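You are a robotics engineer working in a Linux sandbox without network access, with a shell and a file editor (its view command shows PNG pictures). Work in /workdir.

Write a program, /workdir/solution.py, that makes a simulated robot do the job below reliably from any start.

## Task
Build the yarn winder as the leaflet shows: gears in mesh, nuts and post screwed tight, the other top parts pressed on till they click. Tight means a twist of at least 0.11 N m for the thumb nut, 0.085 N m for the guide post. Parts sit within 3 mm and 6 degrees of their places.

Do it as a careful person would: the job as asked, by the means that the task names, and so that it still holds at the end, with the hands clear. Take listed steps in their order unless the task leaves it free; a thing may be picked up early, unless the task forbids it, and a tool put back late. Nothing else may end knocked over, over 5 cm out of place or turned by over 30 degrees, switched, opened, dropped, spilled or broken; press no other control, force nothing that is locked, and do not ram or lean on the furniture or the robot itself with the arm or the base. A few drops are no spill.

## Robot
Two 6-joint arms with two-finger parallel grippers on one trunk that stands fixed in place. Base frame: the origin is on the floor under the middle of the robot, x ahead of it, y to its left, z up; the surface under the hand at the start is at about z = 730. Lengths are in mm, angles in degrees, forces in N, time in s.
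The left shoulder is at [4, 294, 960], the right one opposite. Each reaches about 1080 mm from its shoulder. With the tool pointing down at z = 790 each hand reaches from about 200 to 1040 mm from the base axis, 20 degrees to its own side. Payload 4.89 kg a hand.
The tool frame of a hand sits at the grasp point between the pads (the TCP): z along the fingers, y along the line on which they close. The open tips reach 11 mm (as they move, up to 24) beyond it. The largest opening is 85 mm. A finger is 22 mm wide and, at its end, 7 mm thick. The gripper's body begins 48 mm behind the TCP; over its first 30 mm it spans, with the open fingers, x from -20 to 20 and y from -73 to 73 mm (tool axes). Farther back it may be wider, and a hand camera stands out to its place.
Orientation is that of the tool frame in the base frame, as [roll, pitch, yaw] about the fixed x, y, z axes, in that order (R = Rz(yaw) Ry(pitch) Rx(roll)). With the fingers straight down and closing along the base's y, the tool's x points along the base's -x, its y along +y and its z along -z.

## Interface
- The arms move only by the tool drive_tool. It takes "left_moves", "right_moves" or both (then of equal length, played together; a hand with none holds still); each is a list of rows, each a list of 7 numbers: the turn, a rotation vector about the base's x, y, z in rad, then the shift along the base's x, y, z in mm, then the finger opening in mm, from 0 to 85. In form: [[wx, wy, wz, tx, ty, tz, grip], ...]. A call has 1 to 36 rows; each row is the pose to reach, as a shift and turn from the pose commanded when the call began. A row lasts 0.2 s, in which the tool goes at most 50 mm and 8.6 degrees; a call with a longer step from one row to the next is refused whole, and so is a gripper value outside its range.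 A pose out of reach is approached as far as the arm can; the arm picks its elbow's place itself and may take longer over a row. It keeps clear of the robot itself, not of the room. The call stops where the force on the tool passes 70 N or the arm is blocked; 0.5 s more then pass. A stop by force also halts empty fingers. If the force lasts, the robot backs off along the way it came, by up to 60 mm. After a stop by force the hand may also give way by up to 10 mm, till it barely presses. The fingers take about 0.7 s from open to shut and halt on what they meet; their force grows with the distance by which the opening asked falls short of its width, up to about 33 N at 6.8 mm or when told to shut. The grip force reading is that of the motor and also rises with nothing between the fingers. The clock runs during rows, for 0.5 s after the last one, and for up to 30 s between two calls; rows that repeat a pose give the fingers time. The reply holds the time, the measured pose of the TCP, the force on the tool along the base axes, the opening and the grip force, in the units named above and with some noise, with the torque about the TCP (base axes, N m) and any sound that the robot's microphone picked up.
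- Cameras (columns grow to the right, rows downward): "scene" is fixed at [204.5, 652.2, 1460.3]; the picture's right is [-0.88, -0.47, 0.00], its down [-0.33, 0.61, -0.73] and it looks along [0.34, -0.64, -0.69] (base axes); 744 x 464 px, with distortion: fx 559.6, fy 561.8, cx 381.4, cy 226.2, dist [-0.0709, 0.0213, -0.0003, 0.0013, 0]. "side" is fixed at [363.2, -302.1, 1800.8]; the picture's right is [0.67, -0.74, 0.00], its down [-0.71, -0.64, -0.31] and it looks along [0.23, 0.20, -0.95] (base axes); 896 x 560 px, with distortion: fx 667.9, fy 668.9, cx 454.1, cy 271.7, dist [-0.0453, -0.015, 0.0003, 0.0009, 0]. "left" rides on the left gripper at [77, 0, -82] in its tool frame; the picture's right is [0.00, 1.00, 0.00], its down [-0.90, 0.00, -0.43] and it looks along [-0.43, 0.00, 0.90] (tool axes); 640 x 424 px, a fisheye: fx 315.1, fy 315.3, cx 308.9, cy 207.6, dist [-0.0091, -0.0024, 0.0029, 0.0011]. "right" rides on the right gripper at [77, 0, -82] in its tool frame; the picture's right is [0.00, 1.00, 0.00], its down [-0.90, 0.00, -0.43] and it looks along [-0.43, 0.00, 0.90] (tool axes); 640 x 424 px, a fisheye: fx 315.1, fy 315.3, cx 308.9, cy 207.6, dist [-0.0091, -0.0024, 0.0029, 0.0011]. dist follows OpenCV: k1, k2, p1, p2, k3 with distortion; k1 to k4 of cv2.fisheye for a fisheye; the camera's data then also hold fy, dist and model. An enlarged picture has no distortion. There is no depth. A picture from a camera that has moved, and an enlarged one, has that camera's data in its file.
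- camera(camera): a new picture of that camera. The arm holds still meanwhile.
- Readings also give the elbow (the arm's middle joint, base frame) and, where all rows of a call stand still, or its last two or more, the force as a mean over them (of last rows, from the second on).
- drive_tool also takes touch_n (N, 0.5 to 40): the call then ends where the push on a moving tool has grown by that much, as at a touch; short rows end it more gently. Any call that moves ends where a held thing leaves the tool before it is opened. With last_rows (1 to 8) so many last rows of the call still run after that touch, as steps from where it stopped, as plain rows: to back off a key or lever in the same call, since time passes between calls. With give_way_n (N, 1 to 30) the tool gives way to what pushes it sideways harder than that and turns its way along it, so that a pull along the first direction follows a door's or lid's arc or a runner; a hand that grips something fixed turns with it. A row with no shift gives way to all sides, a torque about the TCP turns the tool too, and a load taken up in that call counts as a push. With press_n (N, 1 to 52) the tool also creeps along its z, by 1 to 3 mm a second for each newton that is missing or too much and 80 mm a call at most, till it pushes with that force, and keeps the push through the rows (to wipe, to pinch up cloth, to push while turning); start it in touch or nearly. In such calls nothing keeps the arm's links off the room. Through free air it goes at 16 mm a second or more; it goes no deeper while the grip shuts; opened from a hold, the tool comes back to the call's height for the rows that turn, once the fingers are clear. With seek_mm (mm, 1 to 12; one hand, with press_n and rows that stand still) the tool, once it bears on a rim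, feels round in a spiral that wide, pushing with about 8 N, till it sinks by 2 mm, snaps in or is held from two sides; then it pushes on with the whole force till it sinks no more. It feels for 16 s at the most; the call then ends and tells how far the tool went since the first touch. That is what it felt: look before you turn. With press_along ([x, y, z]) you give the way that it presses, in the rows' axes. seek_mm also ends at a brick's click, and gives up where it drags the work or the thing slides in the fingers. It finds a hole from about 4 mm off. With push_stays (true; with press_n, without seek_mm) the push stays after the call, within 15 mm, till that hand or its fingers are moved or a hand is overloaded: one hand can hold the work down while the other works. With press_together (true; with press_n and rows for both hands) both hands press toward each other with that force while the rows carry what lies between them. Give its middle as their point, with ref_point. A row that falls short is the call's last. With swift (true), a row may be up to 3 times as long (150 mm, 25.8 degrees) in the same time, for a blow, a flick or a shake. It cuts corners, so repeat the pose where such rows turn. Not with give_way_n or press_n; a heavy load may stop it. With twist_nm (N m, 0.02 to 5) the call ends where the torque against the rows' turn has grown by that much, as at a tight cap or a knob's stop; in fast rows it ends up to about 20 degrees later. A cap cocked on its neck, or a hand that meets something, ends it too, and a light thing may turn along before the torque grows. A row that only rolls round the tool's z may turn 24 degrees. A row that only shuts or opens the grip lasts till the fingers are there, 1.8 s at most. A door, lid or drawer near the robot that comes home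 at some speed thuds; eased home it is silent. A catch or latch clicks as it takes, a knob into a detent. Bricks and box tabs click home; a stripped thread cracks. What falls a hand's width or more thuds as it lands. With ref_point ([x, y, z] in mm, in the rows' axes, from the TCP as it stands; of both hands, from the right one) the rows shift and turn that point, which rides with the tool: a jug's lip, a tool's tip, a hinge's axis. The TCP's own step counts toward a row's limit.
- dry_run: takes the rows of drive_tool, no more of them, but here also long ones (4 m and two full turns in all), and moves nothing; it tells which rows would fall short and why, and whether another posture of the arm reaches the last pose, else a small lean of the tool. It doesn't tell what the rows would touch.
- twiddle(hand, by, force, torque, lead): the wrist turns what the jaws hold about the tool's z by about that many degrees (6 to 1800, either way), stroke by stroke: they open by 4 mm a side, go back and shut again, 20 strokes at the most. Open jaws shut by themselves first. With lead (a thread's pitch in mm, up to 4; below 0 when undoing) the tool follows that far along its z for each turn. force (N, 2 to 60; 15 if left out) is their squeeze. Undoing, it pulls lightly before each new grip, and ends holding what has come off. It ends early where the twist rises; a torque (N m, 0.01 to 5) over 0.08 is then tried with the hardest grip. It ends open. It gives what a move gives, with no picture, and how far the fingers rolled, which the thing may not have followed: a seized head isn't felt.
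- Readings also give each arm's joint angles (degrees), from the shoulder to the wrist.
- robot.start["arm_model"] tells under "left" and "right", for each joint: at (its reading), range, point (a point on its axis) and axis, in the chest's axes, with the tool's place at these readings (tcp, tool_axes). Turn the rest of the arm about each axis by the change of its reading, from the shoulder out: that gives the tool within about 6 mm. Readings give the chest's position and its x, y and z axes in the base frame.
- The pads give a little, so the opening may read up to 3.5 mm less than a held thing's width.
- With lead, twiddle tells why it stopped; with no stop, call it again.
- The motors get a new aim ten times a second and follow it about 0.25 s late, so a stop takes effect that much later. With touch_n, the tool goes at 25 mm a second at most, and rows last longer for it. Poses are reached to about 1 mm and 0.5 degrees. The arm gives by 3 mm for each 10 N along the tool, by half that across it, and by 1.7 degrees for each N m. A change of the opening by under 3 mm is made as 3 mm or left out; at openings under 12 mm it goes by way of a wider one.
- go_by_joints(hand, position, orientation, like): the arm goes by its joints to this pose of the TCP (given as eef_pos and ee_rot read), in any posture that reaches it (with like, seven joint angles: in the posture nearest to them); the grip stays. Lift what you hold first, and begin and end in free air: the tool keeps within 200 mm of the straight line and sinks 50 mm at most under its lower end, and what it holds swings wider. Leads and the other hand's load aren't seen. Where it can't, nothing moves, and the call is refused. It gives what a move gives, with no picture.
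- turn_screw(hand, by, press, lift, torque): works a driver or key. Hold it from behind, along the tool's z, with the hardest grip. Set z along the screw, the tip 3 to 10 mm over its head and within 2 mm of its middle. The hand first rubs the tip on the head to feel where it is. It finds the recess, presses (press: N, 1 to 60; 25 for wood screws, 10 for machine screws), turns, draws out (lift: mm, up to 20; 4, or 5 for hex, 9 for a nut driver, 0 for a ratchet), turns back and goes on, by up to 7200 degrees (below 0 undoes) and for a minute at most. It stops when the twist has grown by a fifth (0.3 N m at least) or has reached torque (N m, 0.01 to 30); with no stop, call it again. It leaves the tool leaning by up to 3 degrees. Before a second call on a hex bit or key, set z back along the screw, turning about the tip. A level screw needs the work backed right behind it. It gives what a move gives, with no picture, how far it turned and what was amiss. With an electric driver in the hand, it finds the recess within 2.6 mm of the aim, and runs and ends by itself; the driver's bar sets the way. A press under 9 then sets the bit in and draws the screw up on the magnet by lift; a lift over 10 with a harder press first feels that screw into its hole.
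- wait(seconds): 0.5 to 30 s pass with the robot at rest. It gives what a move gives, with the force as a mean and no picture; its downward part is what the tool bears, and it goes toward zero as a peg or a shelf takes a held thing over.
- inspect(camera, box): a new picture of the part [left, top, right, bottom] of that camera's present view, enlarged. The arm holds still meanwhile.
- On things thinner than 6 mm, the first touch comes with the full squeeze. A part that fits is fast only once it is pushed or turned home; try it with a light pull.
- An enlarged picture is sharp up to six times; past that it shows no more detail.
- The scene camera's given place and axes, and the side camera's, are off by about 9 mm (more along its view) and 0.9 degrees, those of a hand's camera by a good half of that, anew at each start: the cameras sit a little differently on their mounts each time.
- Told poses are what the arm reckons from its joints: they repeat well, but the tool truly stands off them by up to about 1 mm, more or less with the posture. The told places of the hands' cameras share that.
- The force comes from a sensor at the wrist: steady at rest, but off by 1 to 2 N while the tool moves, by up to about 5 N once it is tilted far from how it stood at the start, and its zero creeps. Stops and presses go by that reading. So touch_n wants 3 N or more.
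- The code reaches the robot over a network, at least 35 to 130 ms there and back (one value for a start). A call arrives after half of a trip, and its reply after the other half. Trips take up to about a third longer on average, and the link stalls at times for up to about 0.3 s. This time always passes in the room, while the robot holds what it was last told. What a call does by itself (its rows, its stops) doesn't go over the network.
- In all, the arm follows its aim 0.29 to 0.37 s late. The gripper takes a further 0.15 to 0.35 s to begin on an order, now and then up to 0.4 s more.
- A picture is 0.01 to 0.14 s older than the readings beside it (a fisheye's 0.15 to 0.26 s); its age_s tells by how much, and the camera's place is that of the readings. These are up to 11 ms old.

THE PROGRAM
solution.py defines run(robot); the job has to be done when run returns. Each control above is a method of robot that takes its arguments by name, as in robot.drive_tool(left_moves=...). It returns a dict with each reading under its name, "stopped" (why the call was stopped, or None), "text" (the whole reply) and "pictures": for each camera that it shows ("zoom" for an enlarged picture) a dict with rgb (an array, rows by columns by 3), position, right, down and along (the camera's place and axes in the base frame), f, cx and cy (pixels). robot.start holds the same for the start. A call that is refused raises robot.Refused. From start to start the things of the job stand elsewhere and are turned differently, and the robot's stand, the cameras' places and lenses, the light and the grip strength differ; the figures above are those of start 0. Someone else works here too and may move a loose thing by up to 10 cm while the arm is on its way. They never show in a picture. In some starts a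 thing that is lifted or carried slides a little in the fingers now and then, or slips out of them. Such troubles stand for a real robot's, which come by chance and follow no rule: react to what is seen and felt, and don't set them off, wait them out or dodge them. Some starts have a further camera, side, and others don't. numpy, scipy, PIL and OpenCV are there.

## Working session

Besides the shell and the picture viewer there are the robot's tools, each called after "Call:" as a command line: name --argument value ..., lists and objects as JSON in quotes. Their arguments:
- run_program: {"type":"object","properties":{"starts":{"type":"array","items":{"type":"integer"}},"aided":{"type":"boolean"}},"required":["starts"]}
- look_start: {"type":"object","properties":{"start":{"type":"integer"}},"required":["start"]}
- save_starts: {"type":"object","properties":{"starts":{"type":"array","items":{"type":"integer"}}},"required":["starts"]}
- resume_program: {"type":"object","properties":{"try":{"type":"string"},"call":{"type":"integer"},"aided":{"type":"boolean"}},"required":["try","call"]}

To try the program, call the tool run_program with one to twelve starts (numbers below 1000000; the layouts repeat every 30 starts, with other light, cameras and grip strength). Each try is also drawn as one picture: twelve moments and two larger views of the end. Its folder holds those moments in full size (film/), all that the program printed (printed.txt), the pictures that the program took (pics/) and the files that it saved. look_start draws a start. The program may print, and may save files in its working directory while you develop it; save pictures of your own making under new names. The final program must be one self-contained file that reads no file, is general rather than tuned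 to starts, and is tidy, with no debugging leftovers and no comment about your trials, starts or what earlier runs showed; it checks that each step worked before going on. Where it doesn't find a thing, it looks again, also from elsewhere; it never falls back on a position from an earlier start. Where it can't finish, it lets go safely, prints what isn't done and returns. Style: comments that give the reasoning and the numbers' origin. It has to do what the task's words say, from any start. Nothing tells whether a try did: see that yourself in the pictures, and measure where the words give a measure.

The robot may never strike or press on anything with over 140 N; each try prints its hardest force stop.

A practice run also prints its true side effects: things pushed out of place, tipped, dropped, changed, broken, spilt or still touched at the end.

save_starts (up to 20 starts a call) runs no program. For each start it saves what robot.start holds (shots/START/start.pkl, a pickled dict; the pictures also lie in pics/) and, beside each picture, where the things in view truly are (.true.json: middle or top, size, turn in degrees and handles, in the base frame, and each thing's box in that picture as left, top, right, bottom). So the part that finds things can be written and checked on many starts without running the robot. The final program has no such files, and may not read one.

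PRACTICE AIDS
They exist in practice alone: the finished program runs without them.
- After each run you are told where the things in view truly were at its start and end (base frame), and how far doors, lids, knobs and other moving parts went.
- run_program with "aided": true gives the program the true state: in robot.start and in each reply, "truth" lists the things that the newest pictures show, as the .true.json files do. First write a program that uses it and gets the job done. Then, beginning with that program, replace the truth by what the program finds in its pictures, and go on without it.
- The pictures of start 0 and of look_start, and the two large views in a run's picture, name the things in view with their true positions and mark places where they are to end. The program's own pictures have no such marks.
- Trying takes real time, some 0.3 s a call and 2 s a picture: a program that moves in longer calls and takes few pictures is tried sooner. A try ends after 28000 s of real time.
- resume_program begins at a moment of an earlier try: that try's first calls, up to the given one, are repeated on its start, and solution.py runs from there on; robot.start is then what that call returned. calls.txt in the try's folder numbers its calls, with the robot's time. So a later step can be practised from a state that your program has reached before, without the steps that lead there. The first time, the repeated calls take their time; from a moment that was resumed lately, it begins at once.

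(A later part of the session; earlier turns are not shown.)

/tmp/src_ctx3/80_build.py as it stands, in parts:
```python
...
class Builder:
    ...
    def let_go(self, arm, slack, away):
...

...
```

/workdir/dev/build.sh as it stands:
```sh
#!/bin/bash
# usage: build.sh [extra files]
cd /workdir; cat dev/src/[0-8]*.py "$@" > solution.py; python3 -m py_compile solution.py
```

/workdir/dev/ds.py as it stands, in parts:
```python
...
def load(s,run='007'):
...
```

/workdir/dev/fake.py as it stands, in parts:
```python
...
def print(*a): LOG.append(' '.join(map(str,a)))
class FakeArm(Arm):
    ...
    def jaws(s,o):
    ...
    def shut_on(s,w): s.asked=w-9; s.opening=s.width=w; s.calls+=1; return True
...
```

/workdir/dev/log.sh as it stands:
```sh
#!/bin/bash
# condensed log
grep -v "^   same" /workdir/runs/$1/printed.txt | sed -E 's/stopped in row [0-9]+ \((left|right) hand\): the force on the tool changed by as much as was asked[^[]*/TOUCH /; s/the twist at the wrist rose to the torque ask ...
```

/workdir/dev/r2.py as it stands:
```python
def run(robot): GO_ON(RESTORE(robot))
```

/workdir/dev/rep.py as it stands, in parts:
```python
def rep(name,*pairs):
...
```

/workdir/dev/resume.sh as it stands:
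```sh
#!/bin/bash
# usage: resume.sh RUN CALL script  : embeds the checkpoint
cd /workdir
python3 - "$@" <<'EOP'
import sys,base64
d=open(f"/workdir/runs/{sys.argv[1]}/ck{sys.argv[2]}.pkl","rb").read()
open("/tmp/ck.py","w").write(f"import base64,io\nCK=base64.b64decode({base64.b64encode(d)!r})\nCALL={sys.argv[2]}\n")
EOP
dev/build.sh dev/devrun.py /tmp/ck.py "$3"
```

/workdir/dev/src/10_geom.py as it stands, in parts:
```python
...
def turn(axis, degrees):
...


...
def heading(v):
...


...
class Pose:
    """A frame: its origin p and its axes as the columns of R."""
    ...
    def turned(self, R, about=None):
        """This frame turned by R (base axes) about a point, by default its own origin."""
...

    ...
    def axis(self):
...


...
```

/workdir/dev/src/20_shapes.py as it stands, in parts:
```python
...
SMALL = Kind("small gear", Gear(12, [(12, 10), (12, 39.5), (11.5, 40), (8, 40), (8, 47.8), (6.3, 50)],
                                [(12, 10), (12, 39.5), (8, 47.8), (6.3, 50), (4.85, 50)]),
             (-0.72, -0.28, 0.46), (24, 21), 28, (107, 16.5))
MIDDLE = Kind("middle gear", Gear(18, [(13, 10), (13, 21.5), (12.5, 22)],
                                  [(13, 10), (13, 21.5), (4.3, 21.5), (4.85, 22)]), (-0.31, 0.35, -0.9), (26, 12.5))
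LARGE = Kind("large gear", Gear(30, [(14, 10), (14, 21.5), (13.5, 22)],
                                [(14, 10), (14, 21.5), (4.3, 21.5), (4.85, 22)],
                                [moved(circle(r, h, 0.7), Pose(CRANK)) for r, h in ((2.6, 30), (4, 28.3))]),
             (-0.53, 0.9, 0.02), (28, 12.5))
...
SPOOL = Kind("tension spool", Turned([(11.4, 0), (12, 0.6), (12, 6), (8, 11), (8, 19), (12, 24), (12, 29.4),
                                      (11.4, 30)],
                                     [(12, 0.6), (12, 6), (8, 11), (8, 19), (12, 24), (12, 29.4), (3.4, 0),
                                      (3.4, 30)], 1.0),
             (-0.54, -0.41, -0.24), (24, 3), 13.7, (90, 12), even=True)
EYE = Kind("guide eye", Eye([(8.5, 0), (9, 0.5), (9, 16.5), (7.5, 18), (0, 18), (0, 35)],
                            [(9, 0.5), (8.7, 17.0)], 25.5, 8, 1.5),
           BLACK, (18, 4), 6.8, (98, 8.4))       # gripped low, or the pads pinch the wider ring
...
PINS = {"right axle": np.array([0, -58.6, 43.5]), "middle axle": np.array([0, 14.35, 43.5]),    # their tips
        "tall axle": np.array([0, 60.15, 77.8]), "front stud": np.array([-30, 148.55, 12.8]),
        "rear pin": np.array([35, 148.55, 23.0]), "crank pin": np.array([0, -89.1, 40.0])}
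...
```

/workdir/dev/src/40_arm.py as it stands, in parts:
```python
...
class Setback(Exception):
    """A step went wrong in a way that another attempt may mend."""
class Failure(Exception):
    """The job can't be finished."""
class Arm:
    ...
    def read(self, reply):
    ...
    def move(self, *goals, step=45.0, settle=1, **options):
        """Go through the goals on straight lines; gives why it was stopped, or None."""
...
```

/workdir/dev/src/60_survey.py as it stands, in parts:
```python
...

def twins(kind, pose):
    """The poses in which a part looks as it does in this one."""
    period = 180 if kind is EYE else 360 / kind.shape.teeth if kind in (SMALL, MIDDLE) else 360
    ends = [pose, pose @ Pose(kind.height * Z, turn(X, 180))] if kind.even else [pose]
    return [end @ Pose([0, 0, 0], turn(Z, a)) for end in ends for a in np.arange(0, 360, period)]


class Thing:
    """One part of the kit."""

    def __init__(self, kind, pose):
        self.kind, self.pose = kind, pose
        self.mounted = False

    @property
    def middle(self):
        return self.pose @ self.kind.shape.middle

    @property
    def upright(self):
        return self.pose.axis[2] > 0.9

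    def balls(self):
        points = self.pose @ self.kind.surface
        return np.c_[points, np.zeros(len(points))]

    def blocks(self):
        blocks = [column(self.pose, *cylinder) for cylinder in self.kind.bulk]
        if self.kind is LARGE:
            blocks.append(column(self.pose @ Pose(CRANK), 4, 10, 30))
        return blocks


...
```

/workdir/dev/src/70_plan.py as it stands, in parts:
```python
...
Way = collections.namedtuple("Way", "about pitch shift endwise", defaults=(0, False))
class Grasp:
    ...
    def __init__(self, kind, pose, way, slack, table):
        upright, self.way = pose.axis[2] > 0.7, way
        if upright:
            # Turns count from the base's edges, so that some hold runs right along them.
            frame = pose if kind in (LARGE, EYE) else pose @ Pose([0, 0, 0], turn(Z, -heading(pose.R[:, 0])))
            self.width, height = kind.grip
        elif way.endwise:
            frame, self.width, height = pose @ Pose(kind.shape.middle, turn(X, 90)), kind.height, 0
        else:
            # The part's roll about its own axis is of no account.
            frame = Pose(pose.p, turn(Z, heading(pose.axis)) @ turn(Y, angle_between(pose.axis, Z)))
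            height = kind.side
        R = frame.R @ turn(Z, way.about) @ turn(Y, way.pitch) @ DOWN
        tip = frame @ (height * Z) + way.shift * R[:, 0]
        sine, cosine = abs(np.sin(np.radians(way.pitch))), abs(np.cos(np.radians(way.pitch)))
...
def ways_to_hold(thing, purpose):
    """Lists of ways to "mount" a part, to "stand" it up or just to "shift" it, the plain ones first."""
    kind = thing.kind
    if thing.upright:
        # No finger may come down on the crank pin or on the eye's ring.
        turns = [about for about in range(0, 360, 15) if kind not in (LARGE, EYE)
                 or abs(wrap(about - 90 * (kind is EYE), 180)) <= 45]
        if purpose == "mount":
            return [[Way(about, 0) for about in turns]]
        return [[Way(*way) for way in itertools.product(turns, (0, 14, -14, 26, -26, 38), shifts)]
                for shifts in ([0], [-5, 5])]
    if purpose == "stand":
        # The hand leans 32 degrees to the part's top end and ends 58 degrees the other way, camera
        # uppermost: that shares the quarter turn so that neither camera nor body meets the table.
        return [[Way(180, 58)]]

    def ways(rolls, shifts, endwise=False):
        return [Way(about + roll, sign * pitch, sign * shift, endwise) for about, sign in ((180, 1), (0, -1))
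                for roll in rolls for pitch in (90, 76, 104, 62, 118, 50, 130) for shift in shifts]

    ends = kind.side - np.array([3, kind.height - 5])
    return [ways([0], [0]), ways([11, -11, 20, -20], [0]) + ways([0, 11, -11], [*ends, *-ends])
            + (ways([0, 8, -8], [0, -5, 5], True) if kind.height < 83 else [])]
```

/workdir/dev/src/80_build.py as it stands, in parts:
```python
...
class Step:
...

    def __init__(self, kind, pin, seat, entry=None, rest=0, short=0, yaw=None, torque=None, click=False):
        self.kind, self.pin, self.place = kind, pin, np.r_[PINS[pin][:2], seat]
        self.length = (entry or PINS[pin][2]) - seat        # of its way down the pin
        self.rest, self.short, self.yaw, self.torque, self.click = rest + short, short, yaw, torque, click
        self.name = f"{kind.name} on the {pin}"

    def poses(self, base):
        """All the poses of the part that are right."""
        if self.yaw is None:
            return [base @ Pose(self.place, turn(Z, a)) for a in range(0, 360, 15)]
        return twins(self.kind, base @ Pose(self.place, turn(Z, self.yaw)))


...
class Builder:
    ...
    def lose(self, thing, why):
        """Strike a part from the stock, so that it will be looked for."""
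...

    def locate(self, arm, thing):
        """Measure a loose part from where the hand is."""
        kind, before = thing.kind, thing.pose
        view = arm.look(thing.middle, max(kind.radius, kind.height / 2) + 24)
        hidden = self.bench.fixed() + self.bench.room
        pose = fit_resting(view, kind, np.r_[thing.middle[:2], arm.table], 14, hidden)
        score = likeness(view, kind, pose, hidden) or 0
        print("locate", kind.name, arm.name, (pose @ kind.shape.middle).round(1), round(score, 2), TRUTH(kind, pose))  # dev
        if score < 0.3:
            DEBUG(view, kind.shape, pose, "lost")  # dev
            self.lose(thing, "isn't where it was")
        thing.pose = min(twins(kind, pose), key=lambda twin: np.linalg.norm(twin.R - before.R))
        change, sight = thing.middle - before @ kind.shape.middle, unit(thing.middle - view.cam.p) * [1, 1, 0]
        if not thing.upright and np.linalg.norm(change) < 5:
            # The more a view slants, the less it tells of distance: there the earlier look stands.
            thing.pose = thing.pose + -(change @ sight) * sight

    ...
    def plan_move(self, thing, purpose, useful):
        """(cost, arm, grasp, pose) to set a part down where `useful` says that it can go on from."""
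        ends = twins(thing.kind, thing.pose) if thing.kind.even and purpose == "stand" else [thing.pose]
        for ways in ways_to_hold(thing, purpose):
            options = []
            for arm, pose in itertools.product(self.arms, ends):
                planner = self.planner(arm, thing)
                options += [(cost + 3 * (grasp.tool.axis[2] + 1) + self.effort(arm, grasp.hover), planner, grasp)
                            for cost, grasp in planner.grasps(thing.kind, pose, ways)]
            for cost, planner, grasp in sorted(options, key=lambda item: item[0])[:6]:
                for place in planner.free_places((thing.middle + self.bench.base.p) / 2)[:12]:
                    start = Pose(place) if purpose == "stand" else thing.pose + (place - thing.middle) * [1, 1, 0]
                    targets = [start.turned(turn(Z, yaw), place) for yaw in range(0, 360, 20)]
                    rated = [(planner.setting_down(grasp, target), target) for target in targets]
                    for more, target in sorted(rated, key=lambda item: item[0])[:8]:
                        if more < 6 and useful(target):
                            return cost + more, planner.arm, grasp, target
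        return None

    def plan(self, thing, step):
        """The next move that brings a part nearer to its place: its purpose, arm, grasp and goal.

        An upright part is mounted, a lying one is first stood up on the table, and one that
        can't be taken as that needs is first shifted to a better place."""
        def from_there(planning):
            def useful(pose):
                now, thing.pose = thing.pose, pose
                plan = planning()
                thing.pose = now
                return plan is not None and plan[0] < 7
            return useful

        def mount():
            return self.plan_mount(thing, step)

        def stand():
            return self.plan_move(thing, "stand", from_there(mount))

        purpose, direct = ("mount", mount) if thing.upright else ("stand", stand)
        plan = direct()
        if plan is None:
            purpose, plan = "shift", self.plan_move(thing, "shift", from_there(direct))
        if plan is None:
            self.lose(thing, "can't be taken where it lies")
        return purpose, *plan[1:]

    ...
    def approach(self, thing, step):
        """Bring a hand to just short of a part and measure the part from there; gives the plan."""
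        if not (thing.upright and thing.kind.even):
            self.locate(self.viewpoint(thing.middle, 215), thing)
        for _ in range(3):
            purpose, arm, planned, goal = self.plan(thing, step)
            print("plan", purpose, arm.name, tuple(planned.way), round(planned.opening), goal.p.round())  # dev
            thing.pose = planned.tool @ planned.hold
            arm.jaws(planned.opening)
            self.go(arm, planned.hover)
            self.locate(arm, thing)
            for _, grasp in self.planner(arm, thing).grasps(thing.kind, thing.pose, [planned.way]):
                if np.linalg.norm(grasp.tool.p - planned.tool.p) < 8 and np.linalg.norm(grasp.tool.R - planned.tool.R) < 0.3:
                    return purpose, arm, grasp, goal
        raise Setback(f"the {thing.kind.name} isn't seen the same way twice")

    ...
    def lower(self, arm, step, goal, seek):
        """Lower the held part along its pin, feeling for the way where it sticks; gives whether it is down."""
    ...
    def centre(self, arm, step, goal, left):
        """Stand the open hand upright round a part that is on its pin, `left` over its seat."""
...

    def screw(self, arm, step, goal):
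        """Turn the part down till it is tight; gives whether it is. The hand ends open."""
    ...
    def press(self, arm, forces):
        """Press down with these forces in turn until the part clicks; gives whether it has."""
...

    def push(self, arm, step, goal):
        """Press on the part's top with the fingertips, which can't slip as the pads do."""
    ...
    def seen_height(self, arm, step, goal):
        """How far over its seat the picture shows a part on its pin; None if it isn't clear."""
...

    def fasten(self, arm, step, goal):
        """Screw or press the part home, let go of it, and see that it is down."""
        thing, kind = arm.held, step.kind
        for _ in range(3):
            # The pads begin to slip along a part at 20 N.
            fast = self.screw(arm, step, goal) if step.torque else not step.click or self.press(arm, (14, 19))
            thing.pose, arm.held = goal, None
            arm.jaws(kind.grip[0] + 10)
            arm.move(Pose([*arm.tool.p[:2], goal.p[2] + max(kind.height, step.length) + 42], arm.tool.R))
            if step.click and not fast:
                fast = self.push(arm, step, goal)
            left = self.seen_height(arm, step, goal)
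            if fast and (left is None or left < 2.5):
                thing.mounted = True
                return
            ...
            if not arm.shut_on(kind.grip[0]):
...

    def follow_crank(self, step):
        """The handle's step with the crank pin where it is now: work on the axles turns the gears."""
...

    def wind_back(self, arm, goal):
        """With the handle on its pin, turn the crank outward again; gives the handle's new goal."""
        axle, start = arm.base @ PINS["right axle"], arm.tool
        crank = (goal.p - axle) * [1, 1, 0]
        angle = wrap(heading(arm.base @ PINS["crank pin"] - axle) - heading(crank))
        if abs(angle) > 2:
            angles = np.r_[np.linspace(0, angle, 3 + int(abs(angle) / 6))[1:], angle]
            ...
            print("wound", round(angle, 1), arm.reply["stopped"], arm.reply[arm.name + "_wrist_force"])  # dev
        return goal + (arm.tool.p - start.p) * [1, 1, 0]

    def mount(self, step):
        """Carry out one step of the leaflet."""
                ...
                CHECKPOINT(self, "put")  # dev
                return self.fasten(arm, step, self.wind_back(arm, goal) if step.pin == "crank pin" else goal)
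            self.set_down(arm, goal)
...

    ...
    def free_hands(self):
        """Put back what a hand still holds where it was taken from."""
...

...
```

```bash
cd /workdir && dev/log.sh 016_start2 200 | tail -75
```

```text
locate guide eye left [830.8 315.1 738.8] 0.6 T:[-0. -0.6 -0.8] tilt 98/98 yaw 134.0/-44
grip 17.5 18.0 24.6 [-0.5 0.8 -0.4] [2.1, 1.6, 0.3]
hold guide eye 0.67 [-0.73 -0.09 0.76] [ 2.4 0.1 -1.5] 17.5 T:[ 0.9 0.5 -0.8] tilt 98/98 yaw 134.0/-46 dbg 50
hold guide eye 0.6 [-0.01 -0.05 0.04] [ 0.3 0.1 -0.2] 17.5 T:[0.1 0.2 1.4] tilt 1/0 yaw -40.0/140 dbg 51
set down [-0.2 -0.3 1.7] True [4.8, -2.2, 4.3]
locate guide eye left [547.5 274.1 748. ] 0.48 T:[-0.5 -0.1 -0.5] tilt 0/0 yaw -41.0/139
plan mount left (225, 0, 0, False) 32 [640. 102. 822.]
locate guide eye left [547.3 273.7 748. ] 0.53 T:[-0.3 0.3 -0.5] tilt 0/0 yaw -41.0/139
grip 17.5 18 26.7 [-0.3 -0.1 -0.2] [0.5, 0.2, -0.7]
hold guide eye 0.6 [-0.14 -0.17 0.02] [-0. -0. -0.] 17.5 T:[-0.4 -0.5 -0.6] tilt 0/0 yaw -40.0/139 dbg 52
hold guide eye 0.67 [-0.07 -0.18 0.07] [-0. 0.1 -0.2] 17.5 T:[-0.5 0.6 -0.2] tilt 0/0 yaw -90.0/90 dbg 53
put on guide eye on the front stud left [0.01 0.16 0.38] TOUCH [1.2, -1.7, 0.0]
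== checkpoint put call 419 cpu 54
 [ 420 heard snap ]
press 14 [639.9 102.1 848.4] None [-0.9, -1.6, 12.5]
seen guide eye on the front stud [-0.17 0.14 0.06] 0.1 0.65 T:[ 0. 0. -1.6] tilt 0/0 yaw -90.0/90
== checkpoint guide eye on the front stud call 423 cpu 54
locate winding cone left [528.7 119.1 752.8] 0.57 T:[ 0.3 -0.1 -0.8] tilt 94/94 yaw 47.0/-133
plan stand left (180, 58, 0, False) 57 [505. 34. 731.]
locate winding cone left [528.7 119.2 752.7] 0.5 T:[ 0.3 -0.2 -0.7] tilt 94/94 yaw 47.0/-133
grip 42.3 42.7 30.5 [-0.1 -0.1 0.5] [2.2, 1.1, 0.8]
hold winding cone 0.54 [-0.77 -0.37 0.67] [ 0. -0.8 -0. ] 42.3 T:[ 1. 0.5 -0.5] tilt 94/94 yaw 61.0/-133 dbg 55
 [ 436 stopped stopped in row 4 (left hand): the held thing left the tool; the commanded pose is now the measured one [510.5, 29.0, 811.2] [380.2, -400.7, 1080.5] ]
SETBACK the hand was stopped on its way: stopped in row 4 (left hand): the held thing left the tool; the commanded pose is now the measured one
SETBACK the winding cone slipped from the fingers
looked for winding cone [] [[546.0, -28.0, 753.0]]
locate winding cone left [547.4 -26.7 752.7] 0.54 T:[-0.4 -0.3 -0.7] tilt 94/94 yaw 53.0/122
plan stand right (180, 58, 0, False) 57 [505. -46. 730.]
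locate winding cone right [547.3 -28. 751.8] 0.52 T:[-0.3 1. 0.2] tilt 94/94 yaw 53.0/122
grip 42.3 42.7 30.1 [ 0.2 -0.4 0.4] [-0.5, 1.4, 1.0]
hold winding cone 0.42 [ 3.05 0.75 -1.71] [-0. 0.5 0. ] 42.3 T:[-1.7 2.8 0.3] tilt 93/93 yaw 53.0/122 dbg 56
hold winding cone 0.42 [-0.18 0.83 -0.15] [ 0. -4.2 0. ] 42.3 T:[ 0.6 -0.5 -3.1] tilt 6/4 yaw -90.0/-100 dbg 57
set down [-0. 0.2 3.4] True [-0.8, -1.8, -0.6]
locate winding cone right [505. -46.4 774.8] 0.47 T:[-0. -0.6 0.2] tilt 0/0 yaw -91.0/0
plan mount right (30, 0, 0, False) 53 [671. 14. 804.]
locate winding cone right [505.3 -46.4 774.6] 0.49 T:[-0.3 -0.6 0.4] tilt 0/0 yaw -91.0/0
grip 38.5 39.2 29.6 [-0.1 -0. 0. ] [0.5, 0.0, 0.7]
hold winding cone 0.72 [-0.02 0.16 -0.02] [0. 0.1 0. ] 38.5 T:[-1.1 0.2 0.4] tilt 0/0 yaw -91.0/1 dbg 58
hold winding cone 0.73 [ 0.07 0.26 -0. ] [-0. 0. 0.] 38.5 T:[-0.1 -0.2 0.4] tilt 0/0 yaw -91.0/0 dbg 59
put on winding cone on the tall axle right [-0.59 -0.27 2.49] TOUCH [-0.1, -0.4, 1.7]
== checkpoint put call 474 cpu 61
press 14 [670.9 14.1 888.9] None [-1.5, -1.0, 14.5]
 [ 476 heard snap ]
press 19 [670.8 13.9 888. ] None [-2.5, -2.1, 18.3]
seen winding cone on the tall axle [-0.14 0.18 1.16] -0.0 0.67 T:[-0.8 0.2 0.1] tilt 0/0 yaw -91.0/0
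== checkpoint winding cone on the tall axle call 479 cpu 61
crank -90.0 [ -0. -89.1 20. ] T:[-0.7 0.4 0.3] tilt 0/0 yaw -90.0/-90
locate crank handle right [ 964.3 -297.5 740.7] 0.59 T:[-0.3 -0.5 0.3] tilt 86/86 yaw 62.0/-118
plan shift right (180, 76, 0, False) 37 [ 570. -236. 739.]
locate crank handle right [ 963.9 -298. 740.7] 0.61 T:[ 0.1 -0. 0.3] tilt 86/86 yaw 62.0/-118
grip 22.8 23.2 29.8 [-0.3 -0.1 -1.3] [0.3, -0.2, 0.6]
hold crank handle 0.57 [ 0.82 0.33 -0.15] [ 0. -0.1 -0. ] 22.8 T:[ 0.1 0.7 -0.7] tilt 86/86 yaw 55.0/-117 dbg 62
hold crank handle 0.75 [-1.03 0.44 0.42] [-0. 0.4 0. ] 22.4 T:[-0.3 0. 0.8] tilt 85/85 yaw -30.0/-156 dbg 63
set down [0.2 0.5 0.4] True [0.9, -0.1, 1.3]
locate crank handle right [ 544.7 -245.6 740.7] 0.57 T:[-0.7 -0.4 0.3] tilt 86/86 yaw -33.0/-158
plan stand right (180, 58, 0, False) 37 [ 505. -126. 730.]
locate crank handle right [ 545.4 -245.6 740.7] 0.61 T:[-1.4 -0.4 0.3] tilt 86/86 yaw -33.0/-158
grip 22.8 23.2 30.1 [-0.3 -0. -0.4] [0.7, 0.0, 0.2]
hold crank handle 0.67 [ 0.59 0.21 -0.36] [-0. -0.3 -0. ] 22.8 T:[ 0.6 0.5 -0.4] tilt 86/86 yaw -42.0/-150 dbg 64
hold crank handle 0.64 [-0.07 0.38 0.11] [-0. -0. 0.] 22.8 T:[-0.5 -0.1 -0.1] tilt 0/0 yaw -49.0/140 dbg 65
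set down [ 0.2 -0.4 0.6] True [-0.9, 1.1, 1.8]
locate crank handle right [ 505.4 -126.3 756.7] 0.54 T:[-0.4 -0.7 0.3] tilt 0/0 yaw -49.0/0
plan mount right (15, 0, 0, False) 37 [ 671. -136. 770.]
locate crank handle right [ 505.7 -126.5 756.7] 0.47 T:[-0.7 -0.5 0.3] tilt 0/0 yaw -49.0/0
grip 22.4 23.2 30.3 [-0.6 0.3 -0.4] [0.4, 0.0, 0.4]
hold crank handle 0.67 [0.64 0.34 0.14] [-0. -0.4 -0. ] 22.4 T:[ 0. -0.1 0.1] tilt 0/0 yaw -49.0/0 dbg 66
hold crank handle 0.79 [-0.15 0.37 0.16] [-0. 0.2 0. ] 22.4 T:[-0. 0.7 0.6] tilt 0/0 yaw 26.0/75 dbg 67
put on crank handle on the crank pin right [-0.1 -0.54 0.96] TOUCH [0.1, -0.4, 1.9]
== checkpoint put call 530 cpu 67
press 14 [ 672.2 -136.6 821.7] None [-1.3, -3.7, 13.5]
 [ 532 heard snap ]
press 19 [ 672.3 -136.6 820.8] None [-1.3, -3.6, 19.5]
seen crank handle on the crank pin [ 0.01 -0.05 -0.5 ] 0.0 0.07 T:[ 0.9 -0.4 0.8] tilt 0/0 yaw 26.0/75
== checkpoint crank handle on the crank pin call 535 cpu 67
The yarn winder is built.
```

```bash
cd /workdir && python3 - <<'E'
import json,glob,collections
for s in range(20):
    T={}
    for f in glob.glob(f'shots/{s}/**/*.true.json',recursive=True):
        d=json.load(open(f))
        d=d['things'] if isinstance(d,dict) else d
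        for t in d:
            T[(t['name'],tuple(round(v) for v in t.get('centre',t.get('middle',[0,0,0]))))]=t
    print(s,[(k[0][:6],t['tilt'],t['yaw']) for k,t in T.items() if k[0] in('tension spool','thumb nut')])
E
```

```text
0 [('thumb ', 0, -32.0), ('thumb ', 0, -140.0), ('thumb ', 0, -115.0), ('tensio', 90, -139.0)]
1 [('thumb ', 0, 12.0), ('thumb ', 0, 95.0), ('thumb ', 0, -101.0), ('tensio', 90, -67.0)]
2 [('thumb ', 0, -88.0), ('thumb ', 0, 58.0), ('thumb ', 0, 138.0), ('tensio', 90, -110.0)]
3 [('thumb ', 0, -92.0), ('thumb ', 0, 134.0), ('thumb ', 0, -29.0), ('tensio', 90, 84.0)]
4 [('thumb ', 0, -80.0), ('thumb ', 0, -6.0), ('thumb ', 0, 51.0), ('tensio', 90, -96.0)]
5 [('thumb ', 0, -47.0), ('thumb ', 0, 120.0), ('thumb ', 0, 168.0), ('tensio', 90, 104.0)]
6 [('thumb ', 0, 129.0), ('thumb ', 0, -175.0), ('thumb ', 0, 175.0), ('tensio', 90, 125.0)]
7 [('thumb ', 0, -15.0), ('thumb ', 0, -129.0), ('thumb ', 0, 133.0), ('tensio', 90, -86.0)]
8 [('thumb ', 0, -38.0), ('thumb ', 0, 73.0), ('thumb ', 0, 18.0), ('tensio', 90, 69.0)]
9 [('thumb ', 0, 30.0), ('thumb ', 0, 91.0), ('thumb ', 0, -56.0), ('tensio', 90, 149.0)]
10 [('thumb ', 0, -177.0), ('thumb ', 0, 160.0), ('thumb ', 0, -63.0), ('tensio', 90, 126.0)]
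11 [('thumb ', 0, 156.0), ('thumb ', 0, 12.0), ('thumb ', 0, -153.0), ('tensio', 90, 72.0)]
12 [('thumb ', 0, -74.0), ('thumb ', 0, -34.0), ('thumb ', 0, 34.0), ('tensio', 90, -109.0)]
13 [('thumb ', 0, 22.0), ('thumb ', 0, -60.0), ('thumb ', 0, -49.0), ('tensio', 90, 17.0)]
14 [('thumb ', 0, 8.0), ('thumb ', 0, -80.0), ('thumb ', 0, -89.0), ('tensio', 90, 138.0)]
15 [('thumb ', 0, 95.0), ('thumb ', 0, -87.0), ('thumb ', 0, -174.0), ('tensio', 90, -8.0)]
16 [('thumb ', 0, 53.0), ('thumb ', 0, -79.0), ('thumb ', 0, 149.0), ('tensio', 90, -124.0)]
17 [('thumb ', 0, 92.0), ('thumb ', 0, -160.0), ('thumb ', 0, 1.0), ('tensio', 90, 114.0)]
18 [('thumb ', 0, -41.0), ('thumb ', 0, -179.0), ('thumb ', 0, -153.0), ('tensio', 90, 65.0)]
19 [('thumb ', 0, -60.0), ('thumb ', 0, 158.0), ('thumb ', 0, -96.0), ('tensio', 90, 124.0)]
```

```bash
cd /workdir && cat > /tmp/p.py <<'E'
exec(open('/workdir/dev/rep.py').read())
rep('60_survey.py',
('def twins(kind, pose):','class Thing:'),
'''def flipped(kind, pose):
    """The pose of the part end for end in the same place."""
    return pose @ Pose(kind.height * Z, turn(X, 180))


def twins(kind, pose, step):
    """The poses, turned about its axis, in which a part looks as in this one; a round one's by `step`."""
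    period = {SMALL: 30, MIDDLE: 20, LARGE: 360, EYE: 180}.get(kind, step)
    return [pose @ Pose([0, 0, 0], turn(Z, a)) for a in np.arange(0, 360, period)]


''',
'''    """One part of the kit."""

    def __init__(self, kind, pose):
        self.kind, self.pose = kind, pose
        self.mounted = False
''','''    """One part of the kit."""
    mounted = False
    tried = False       # an even part has been tried on its pin, so that its top end is known

    def __init__(self, kind, pose):
        self.kind, self.pose = kind, pose
''',
'''    def balls(self):''','''    @property
    def lying(self):
        return abs(self.pose.axis[2]) < 0.7

    def balls(self):''')
rep('70_plan.py',
'''        upright, self.way = pose.axis[2] > 0.7, way
        if upright:
            # Turns count from the base's edges, so that some hold runs right along them.
            frame = pose if kind in (LARGE, EYE) else pose @ Pose([0, 0, 0], turn(Z, -heading(pose.R[:, 0])))
            self.width, height = kind.grip
''','''        upright, self.way = abs(pose.axis[2]) > 0.7, way
        if upright:
            frame, (self.width, height) = pose, kind.grip
            if pose.axis[2] < 0:
                frame, height = flipped(kind, pose), 2
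            if kind not in (LARGE, EYE):
                # Turns count from the base's edges, so that some hold runs right along them.
                frame = frame @ Pose([0, 0, 0], turn(Z, -heading(frame.R[:, 0])))
''',
'''    """Lists of ways to "mount" a part, to "stand" it up or just to "shift" it, the plain ones first."""
    kind = thing.kind
    if thing.upright:
''','''    """Lists of ways to "mount", "stand", "lay" or just "shift" a part, the plain ones first."""
    kind = thing.kind
    if not thing.lying:
''',
'''        if purpose == "mount":
            return [[Way(about, 0) for about in turns]]
''','''        if purpose != "shift":
            return [[Way(about, 58 if purpose == "lay" else 0) for about in turns]]
''')
rep('80_build.py',
'''yaw=None, torque=None, click=False):''','''yaw=0, torque=None, click=False):''',
'''        if self.yaw is None:
            return [base @ Pose(self.place, turn(Z, a)) for a in range(0, 360, 15)]
        return twins(self.kind, base @ Pose(self.place, turn(Z, self.yaw)))
''','''        return twins(self.kind, base @ Pose(self.place, turn(Z, self.yaw)), 15)
''',
'''        thing.pose = min(twins(kind, pose), key=lambda twin: np.linalg.norm(twin.R - before.R))
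''','''        if kind.even and pose.axis @ before.axis < 0:
            pose = flipped(kind, pose)
        thing.pose = min(twins(kind, pose, 1), key=lambda twin: np.linalg.norm(twin.R - before.R))
''',
'''        if not thing.upright and np.linalg.norm(change) < 5:''','''        if thing.lying and np.linalg.norm(change) < 5:''',
'''        ends = twins(thing.kind, thing.pose) if thing.kind.even and purpose == "stand" else [thing.pose]
''','''        def unturned(grasp, place):
            if purpose == "stand":
                return Pose(place)
            if purpose == "lay":
                laid = thing.pose.turned(turn(grasp.tool.R[:, 1], -90), thing.middle)
                return laid + (place + thing.kind.rest[1] * Z - thing.middle)
            return thing.pose + (place - thing.middle) * [1, 1, 0]

        ends = [thing.pose]
        if purpose == "stand" and thing.kind.even and not thing.tried:
            ends.append(flipped(thing.kind, thing.pose))
''',
'''                    start = Pose(place) if purpose == "stand" else thing.pose + (place - thing.middle) * [1, 1, 0]
                    targets = [start.turned(turn(Z, yaw), place) for yaw in range(0, 360, 20)]
''','''                    targets = [unturned(grasp, place).turned(turn(Z, yaw), place) for yaw in range(0, 360, 20)]
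''',
'''        An upright part is mounted, a lying one is first stood up on the table, and one that
        can't be taken as that needs is first shifted to a better place."""''',
'''        An upright part is mounted, a lying one is first stood up on the table, and one that stands
        on its head is first laid down. If it can't be taken for that, it is shifted to a better place."""''',
'''        purpose, direct = ("mount", mount) if thing.upright else ("stand", stand)
''','''        def lay():
            return self.plan_move(thing, "lay", from_there(stand))

        purpose, direct = ("mount", mount) if thing.upright else ("stand", stand) if thing.lying else ("lay", lay)
''',
'''        if not (thing.upright and thing.kind.even):''','''        if thing.lying or not thing.kind.even:''',
('    def fasten(self','    def follow_crank'),
'''    def let_go(self, arm, step, goal):
        """Open the hand and lift it off the part on its pin."""
        arm.held = None
        arm.jaws(step.kind.grip[0] + 10)
        arm.move(Pose([*arm.tool.p[:2], goal.p[2] + max(step.kind.height, step.length) + 42], arm.tool.R))

    def fasten(self, arm, step, goal):
        """Screw or press the part home, let go of it, and see that it is down."""
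        thing, kind = arm.held, step.kind
        for _ in range(3):
            # The pads begin to slip along a part at 20 N.
            fast = self.screw(arm, step, goal) if step.torque else not step.click or self.press(arm, (14, 19))
            if step.pin == "crank pin":
                goal = self.wind_back(arm, goal)
            self.let_go(arm, step, goal)
            if step.click and not fast:
                fast = self.push(arm, step, goal)
            left = self.seen_height(arm, step, goal)
            down = left is None or left < 3
            if not (fast and down):
                self.centre(arm, step, goal, max(step.short, step.rest if left is None else left))
                if not arm.shut_on(kind.grip[0]):
                    self.let_go(arm, step, goal)
                    self.lose(thing, "isn't on its pin")
                arm.held = thing
                if not down:
                    self.lower(arm, step, goal, 2)
                    continue
                self.pull(arm, step)
                self.let_go(arm, step, goal)
            thing.pose, thing.mounted = goal, True
            return
        self.let_go(arm, step, goal)
        thing.pose, thing.mounted = goal, True
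        raise Failure(f"the {kind.name} is on its pin, but doesn't go home")

    def pull(self, arm, step):
        """Try with a light pull a part that is down but hasn't been felt to take hold."""
        thing = arm.held
        if arm.move(arm.tool + (step.length + 8) * Z, step=1.5, touch_n=6):
            print("pull held", arm.reply["stopped"], arm.reply[arm.name + "_wrist_force"])  # dev
            return
        if thing.kind.even:
            # Its ends look alike, but the catch is in one of them: it was on its head.
            thing.pose, arm.hold, thing.tried = flipped(thing.kind, thing.pose), flipped(thing.kind, arm.hold), True
        raise Setback(f"the {thing.kind.name} doesn't take hold on its pin")

''',
'''        """With the handle on its pin, turn the crank outward again; gives the handle's new goal."""
        axle, start = arm.base @ PINS["right axle"], arm.tool
        crank = (goal.p - axle) * [1, 1, 0]
''','''        """With the handle on its pin, turn the crank outward again; gives the handle's new goal."""
        axle, start = arm.base @ PINS["right axle"], arm.tool
        crank = (start @ arm.hold.p - axle) * [1, 1, 0]
''',
'''        if abs(angle) > 2:''','''        if abs(angle) > 1.5:''',
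'''        return goal + (arm.tool.p - start.p) * [1, 1, 0]
''','''        return goal + (arm.tool @ arm.hold.p - goal.p) * [1, 1, 0]
''',
'''                return self.fasten(arm, step, self.wind_back(arm, goal) if step.pin == "crank pin" else goal)''',
'''                return self.fasten(arm, step, goal)''')
E
python3 /tmp/p.py && grep -n "twins(" dev/src/*.py dev/*.py | head -20; cat dev/fake.py
```

```text
dev/src/60_survey.py:190:def twins(kind, pose, step):
dev/src/80_build.py:19:        return twins(self.kind, base @ Pose(self.place, turn(Z, self.yaw)), 15)
dev/src/80_build.py:177:        thing.pose = min(twins(kind, pose, 1), key=lambda twin: np.linalg.norm(twin.R - before.R))
exec(open('/workdir/dev/ds.py').read())
import time,collections
def DEBUG(*a): pass
def CHECKPOINT(*a): pass
def TRUTH(*a): return ''
_print=print
LOG=[]
def print(*a): LOG.append(' '.join(map(str,a)))
class FakeArm(Arm):
    def __init__(s,name):
        s.name,s.side=name,1 if name=='left' else -1
        s.mount=CAMERA; s.park=Pose([380,400*s.side,1080],DOWN); s.asked=s.opening=85.; s.held=s.hold=None; s.tool=s.park
        s.reply=collections.defaultdict(lambda:None); s.calls=0; s.sounds=['snap']; s.path=0
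    def drive(s,poses,**o):
        s.calls+=1; s.tool=poses[-1]
        if not s.held: s.opening=s.asked
        return s.reply
    def jaws(s,o):
        s.asked=o; s.opening=o; s.calls+=1
    def shut_on(s,w): s.asked=w-9; s.opening=s.width=w; s.calls+=1; return True
class Sim(Builder):
    def __init__(s,bench):
        s.arms=[FakeArm('left'),FakeArm('right')]; s.bench=bench; s.lost=[]; s.spread=0; s.chance=np.random.default_rng(0)
        for a in s.arms: a.base=bench.base
    def locate(s,arm,thing): pass
    def check_hold(s,arm,*a): return True
    def screw(s,*a): return True
    def press(s,*a): return True
    def seen_height(s,*a): return 0
    def follow_crank(s,step): return step
    def lose(s,thing,why): raise Setback(why)
def layout(s,seed=0):
    """truth layout s; seed>0 re-turns parts and permutes stand offset"""
    rng=np.random.default_rng(seed*100+s)
    T=truth(s); kit=[t for t in T if t['name'] in NAMES]
    bob=min([t['centre'] for t in T if 'bobbin' in t['name']],key=lambda c:c[0]+c[1],default=None)
    base=BASES[s] if s in BASES else np.array([bob[0]+65,bob[1]-513])
    base=Pose([*base,750])
    lf=[t for t in T if t['name']=='yarn winder leaflet']
    if s in LEAF: leaflet=LEAF[s]
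    elif lf: leaflet=Pose([lf[0]['centre'][0]-96.5,lf[0]['centre'][1],730],turn(Z,lf[0]['yaw']+90))
    else:
        rel=np.array([t['centre'] for t in kit])[:,:2]-base.p[:2]
        opts=[(x,y) for y in (50,20,80,0,104) for x in (190,202,230,300) if not ((rel[:,0]>x-35)&(abs(rel[:,1]-y)<245)).any()]
        leaflet=base@Pose([*min(opts,key=lambda o:o[0]),-20])
    b=Bench(base,leaflet,528,396)
    for t in kit:
        k=NAMES[t['name']]; yaw=t['yaw'] if not seed else rng.uniform(-180,180)
        if t['tilt']>45: R=turn(Z,yaw)@turn(Y,k.rest[0]); p=np.r_[t['centre'][:2],730+k.rest[1]]
        else: R=turn(Z,yaw); p=np.r_[t['centre'][:2],730+k.height/2]
        th=Thing(k,Pose(p-R@k.shape.middle,R))
        for _ in range(300):
            if clearance(th.balls(),b.obstacles())>0.5: break
            th.pose=th.pose.turned(turn(Z,rng.uniform(0,360)),p)
        b.things.append(th)
    for t in T:
        if t['name'] not in NAMES and t['name']!='yarn winder leaflet':
            c=t['centre']; b.strangers.append(block(Pose([c[0],c[1],738],turn(Z,t['yaw'])),[-t['size'][0]/2,-t['size'][1]/2,-8],[t['size'][0]/2,t['size'][1]/2,max(35,t['size'][2])]))
    return b
import os
if not os.path.exists('/workdir/dev/bases.pkl'):
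    B,L={},{}
    for s in range(12):
        m,vs=load(s); B[s]=m['left'][1].p[:2]; l=find_leaflet([v for t,a,v in vs if t=='survey'][-1],m['left'][1]); L[s]=(l.p,l.R)
    pickle.dump((B,L),open('/workdir/dev/bases.pkl','wb'))
BASES,LEAF=pickle.load(open('/workdir/dev/bases.pkl','rb')); LEAF={s:Pose(*v) for s,v in LEAF.items()}
def play(s,seed=0,verbose=False):
    b=Sim(layout(s,seed)); LOG.clear(); t=time.process_time(); fails=[]
    for step in STEPS:
        if not any(t.kind is step.kind and not t.mounted for t in b.bench.things): fails.append('absent '+step.name); continue
        try: b.mount(step)
        except Setback as e:
            th=[t for t in b.bench.things if t.kind is step.kind and not t.mounted]; th=min(th,key=lambda t:np.linalg.norm(t.middle-b.bench.base.p))
            fails.append(f"{step.name}: {e} rel {(th.middle-b.bench.base.p)[:2].round()} abs {th.middle[:2].round()} dir {heading(th.pose.axis):.0f}")
            th.pose=step.poses(b.bench.base)[0]; th.mounted=True
            for a in b.arms: a.held=None; a.tool=a.park
    shifts=sum('plan shift' in l for l in LOG)
    _print(s,seed,'calls',sum(a.calls for a in b.arms),'shifts',shifts,'cpu',round(time.process_time()-t),fails,flush=True)
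    if verbose: _print('\n'.join(LOG))
    return b
if __name__=='__main__':
    for seed in eval(sys.argv[2]):
        for s in eval(sys.argv[1]): play(s,seed,len(sys.argv)>3)
```

```bash
cd /workdir && python3 - <<'E'
s=open('dev/fake.py').read()
s=s.replace("    def press(s,*a): return True\n","    def press(s,arm,f): return not (arm.held and arm.held.kind is SPOOL and not arm.held.tried)\n    def push(s,*a): return False\n")
s=s.replace("        try: b.mount(step)\n","""        try:
            try: b.mount(step)
            except Setback as e:
                if 'take hold' not in str(e): raise
                b.free_hands(); b.mount(step)
""")
open('dev/fake.py','w').write(s)
E
(python3 dev/fake.py "range(0,10)" "[0]" > /tmp/f1.txt 2>&1 &  python3 dev/fake.py "range(10,20)" "[0]" > /tmp/f2.txt 2>&1; wait); cat /tmp/f1.txt /tmp/f2.txt; python3 dev/fake.py "[1]" "[0]" v | grep -A12 "put on guide post"
```

```text
0 0 calls 341 shifts 3 cpu 14 []
1 0 calls 358 shifts 4 cpu 15 []
2 0 calls 349 shifts 3 cpu 14 []
3 0 calls 363 shifts 4 cpu 14 []
4 0 calls 340 shifts 3 cpu 13 []
5 0 calls 349 shifts 3 cpu 15 []
6 0 calls 335 shifts 2 cpu 13 []
7 0 calls 323 shifts 1 cpu 12 []
8 0 calls 344 shifts 3 cpu 15 []
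9 0 calls 336 shifts 2 cpu 12 []
10 0 calls 351 shifts 3 cpu 14 []
11 0 calls 348 shifts 3 cpu 14 []
12 0 calls 343 shifts 3 cpu 16 []
13 0 calls 361 shifts 4 cpu 15 []
14 0 calls 323 shifts 1 cpu 13 []
15 0 calls 334 shifts 2 cpu 13 []
16 0 calls 334 shifts 2 cpu 13 []
17 0 calls 354 shifts 3 cpu 15 []
18 0 calls 325 shifts 1 cpu 11 []
19 0 calls 320 shifts 1 cpu 11 []
put on guide post on the front stud right [ 0.  0. -3.] None None
plan stand right (180, 58, 0, False) 38 [ 546. -246.  730.]
grip 24.0 24.0 None [0. 0. 0.] None
set down [  0.   0. -10.] False None
plan mount right (15, 0, 0, False) 38 [706. 103. 750.]
grip 24 24 None [0. 0. 0.] None
put on tension spool on the rear pin right [ 0.  0. -3.] None None
set down [  0.   0. -10.] False None
plan lay right (0, 58, 0, False) 38 [ 492. -171.  742.]
grip 24 24 None [0. 0. 0.] None
set down [  0.   0. -10.] False None
plan stand left (180, 58, 0, False) 38 [ 506. -126.  730.]
grip 24.0 24.0 None [0. 0. 0.] None
```

```bash
cd /workdir && dev/resume.sh 016_start1 319 dev/r2.py
```

```text
(no output)
```

Call:
resume_program --try "016_start1" --call 319 --aided true

```text
start 1: the program ran to its end; ended at 1505 s after 281 calls; force stops 0; side effects: none; picture: runs/017_start1/film.png
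truly, at the start (base frame, mm): gear spacer middle [748.0, -109.0, 735.0], turned 29.0 degrees; gear spacer middle [715.0, -182.0, 735.0], turned -12.0 degrees; gear spacer middle [869.0, -218.0, 735.0], turned -67.0 degrees; large gear middle [686.0, -282.0, 745.0], turned 157.0 degrees; middle gear middle [559.0, -163.0, 741.0], turned -112.0 degrees; small gear middle [752.0, -419.0, 755.0], turned 92.0 degrees; thumb nut middle [892.0, 317.0, 736.0], turned 12.0 degrees; thumb nut middle [766.0, 230.0, 736.0], turned 95.0 degrees; thumb nut middle [815.0, 377.0, 736.0], turned -101.0 degrees; crank handle middle [478.0, -385.0, 741.0], turned 148.0 degrees; yarn platter middle [785.0, 123.0, 738.0], turned 159.0 degrees; winding cone middle [507.0, 234.0, 752.0], turned 140.0 degrees; tension spool middle [571.0, -365.0, 741.0], turned -67.0 degrees; guide post middle [517.0, 60.0, 740.0], turned -90.0 degrees; guide eye middle [622.0, 216.0, 738.0], turned 7.0 degrees; braiding bobbin middle [605.0, 467.0, 748.0], turned -90.0 degrees
truly, at the end (base frame, mm): gear spacer middle [670.0, -105.0, 755.0], turned 0.0 degrees; gear spacer middle [670.0, -32.0, 755.0], turned 33.0 degrees; gear spacer middle [670.0, 13.0, 755.0], turned -130.0 degrees; large gear middle [670.0, -105.0, 775.0], turned -89.0 degrees; middle gear middle [670.0, -32.0, 771.0], turned -80.0 degrees; small gear middle [670.0, 13.0, 785.0], turned 90.0 degrees; thumb nut middle [670.0, -105.0, 790.0], turned -16.0 degrees; thumb nut middle [670.0, -32.0, 790.0], turned 111.0 degrees; thumb nut middle [670.0, 13.0, 824.0], turned -132.0 degrees; crank handle middle [671.0, -136.0, 797.0], turned 134.0 degrees; yarn platter middle [670.0, 13.0, 808.0], turned 159.0 degrees; winding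 cone middle [670.0, 13.0, 850.0], turned -39.0 degrees; tension spool middle [705.0, 102.0, 765.0], turned 166.0 degrees; guide post middle [640.0, 102.0, 791.0], turned 66.0 degrees; guide eye middle [640.0, 102.0, 838.0], turned 90.0 degrees; braiding bobbin middle [605.0, 467.0, 748.0], turned -90.0 degrees
48.0/-32
grip 22.8 23.2 31.4 [-0.4  0.1 -0.9] [0.4, 0.3, 0.1]
   same 0.77 slid 0.77 [ 0.1  0.3 -0.3] 0.0
   same 0.77 slid 0.3 [-2.3  0.4  6.1] 0.09
hold crank handle 0.77 [ 0.12  0.28 -0.31] [-0.   0.4 -0. ] 22.8 T:[ 1.2 -1.5  1.6] tilt 86/86 yaw -173.0/-32 dbg 30
   same 0.8 slid 0.8 [ 0.1  0.4 -0.2] 0.0
   same 0.8 slid 0.29 [-1.9  0.5  5.9] 0.09
hold crank handle 0.8 [ 0.16  0.36 -0.19] [-0.   0.1 -0. ] 22.8 T:[ 1.  -0.9  1.2] tilt 86/86 yaw -174.0/-32 dbg 31
set down [-0.1 -0.4  0. ] True [0.4, 0.8, 0.0]
locate crank handle right [ 546.1 -246.7  739.6] 0.58 T:[ 0.9 -0.3  1.4] tilt 86/86 yaw -169.0/-32
plan stand right (180, 58, 0, False) 37 [ 506. -166.  729.]
locate crank handle right [ 546.3 -247.3  739.6] 0.53 T:[0.7 0.3 1.4] tilt 86/86 yaw -169.0/-32
grip 22.8 23.2 31.1 [ 0.1 -0.8 -0.4] [1.1, -1.4, 1.3]
   same 0.57 slid 0.57 [0.1 0.6 0.1] 0.0
   same 0.57 slid 0.4 [ 2.   0.6 12.7] 0.12
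hold crank handle 0.57 [0.05 0.57 0.09] [ 0.  -0.2  0. ] 22.8 T:[1.5 0.2 1.6] tilt 85/86 yaw 147.0/-26 dbg 32
   same 0.67 slid 0.66 [-0.   0.5  0. ] 0.0
   same 0.67 slid 0.42 [-8.8 -1.3  4.6] 0.14
hold crank handle 0.67 [-0.03  0.55  0.02] [-0.  0.  0.] 22.8 T:[1.8 0.6 0.6] tilt 0/0 yaw 79.0/-100 dbg 33
set down [-0.3  0.2  0.7] True [1.2, 2.2, 2.7]
locate crank handle right [ 505.4 -164.7  755.6] 0.53 T:[ 1.6 -0.3  1.4] tilt 0/0 yaw 79.0/0
plan mount right (30, 0, 0, False) 37 [ 669. -135.  769.]
locate crank handle right [ 505.6 -164.7  755.6] 0.39 T:[ 1.4 -0.3  1.4] tilt 0/0 yaw 79.0/0
grip 22.8 23.2 30.9 [0.3 0.4 0.6] [0.2, 0.0, 0.5]
   same 0.66 slid 0.65 [0.  0.8 0.1] 0.0
   same 0.66 slid 0.21 [2.  0.8 5.9] 0.05
hold crank handle 0.66 [0.05 0.78 0.15] [-0.  -0.2 -0. ] 22.8 T:[ 0.9 -1.   1.8] tilt 0/0 yaw 79.0/-100 dbg 34
   same 0.65 slid 0.64 [ 0.   0.6 -0.1] 0.0
   same 0.65 slid 0.25 [0.4 0.2 6. ] 0.07
hold crank handle 0.65 [ 0.02  0.64 -0.06] [-0.   0.1  0. ] 22.8 T:[1.8 0.5 1.6] tilt 1/0 yaw 134.0/-45 dbg 35
put on crank handle on the crank pin right [ 1.02 -0.22  0.85] stopped in row 9 (right hand): the force on the tool changed by as much as was asked; the commanded pose now lies on the row's line, as far along as the tool got [0.3, -0.4, 1.4]
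== checkpoint put call 594 cpu 32
   [ 595 heard snap ]
press 14 [ 669.9 -136.1  820.7] None [-1.1, -2.7, 12.1]
wound -1.9 None [0.9, -1.7, 13.0]
seen crank handle on the crank pin [-0.01 -0.    0.66] 0.0 0.19 T:[0.9 0.3 0.7] tilt 0/0 yaw 134.0/-45
== checkpoint crank handle on the crank pin call 599 cpu 32
```

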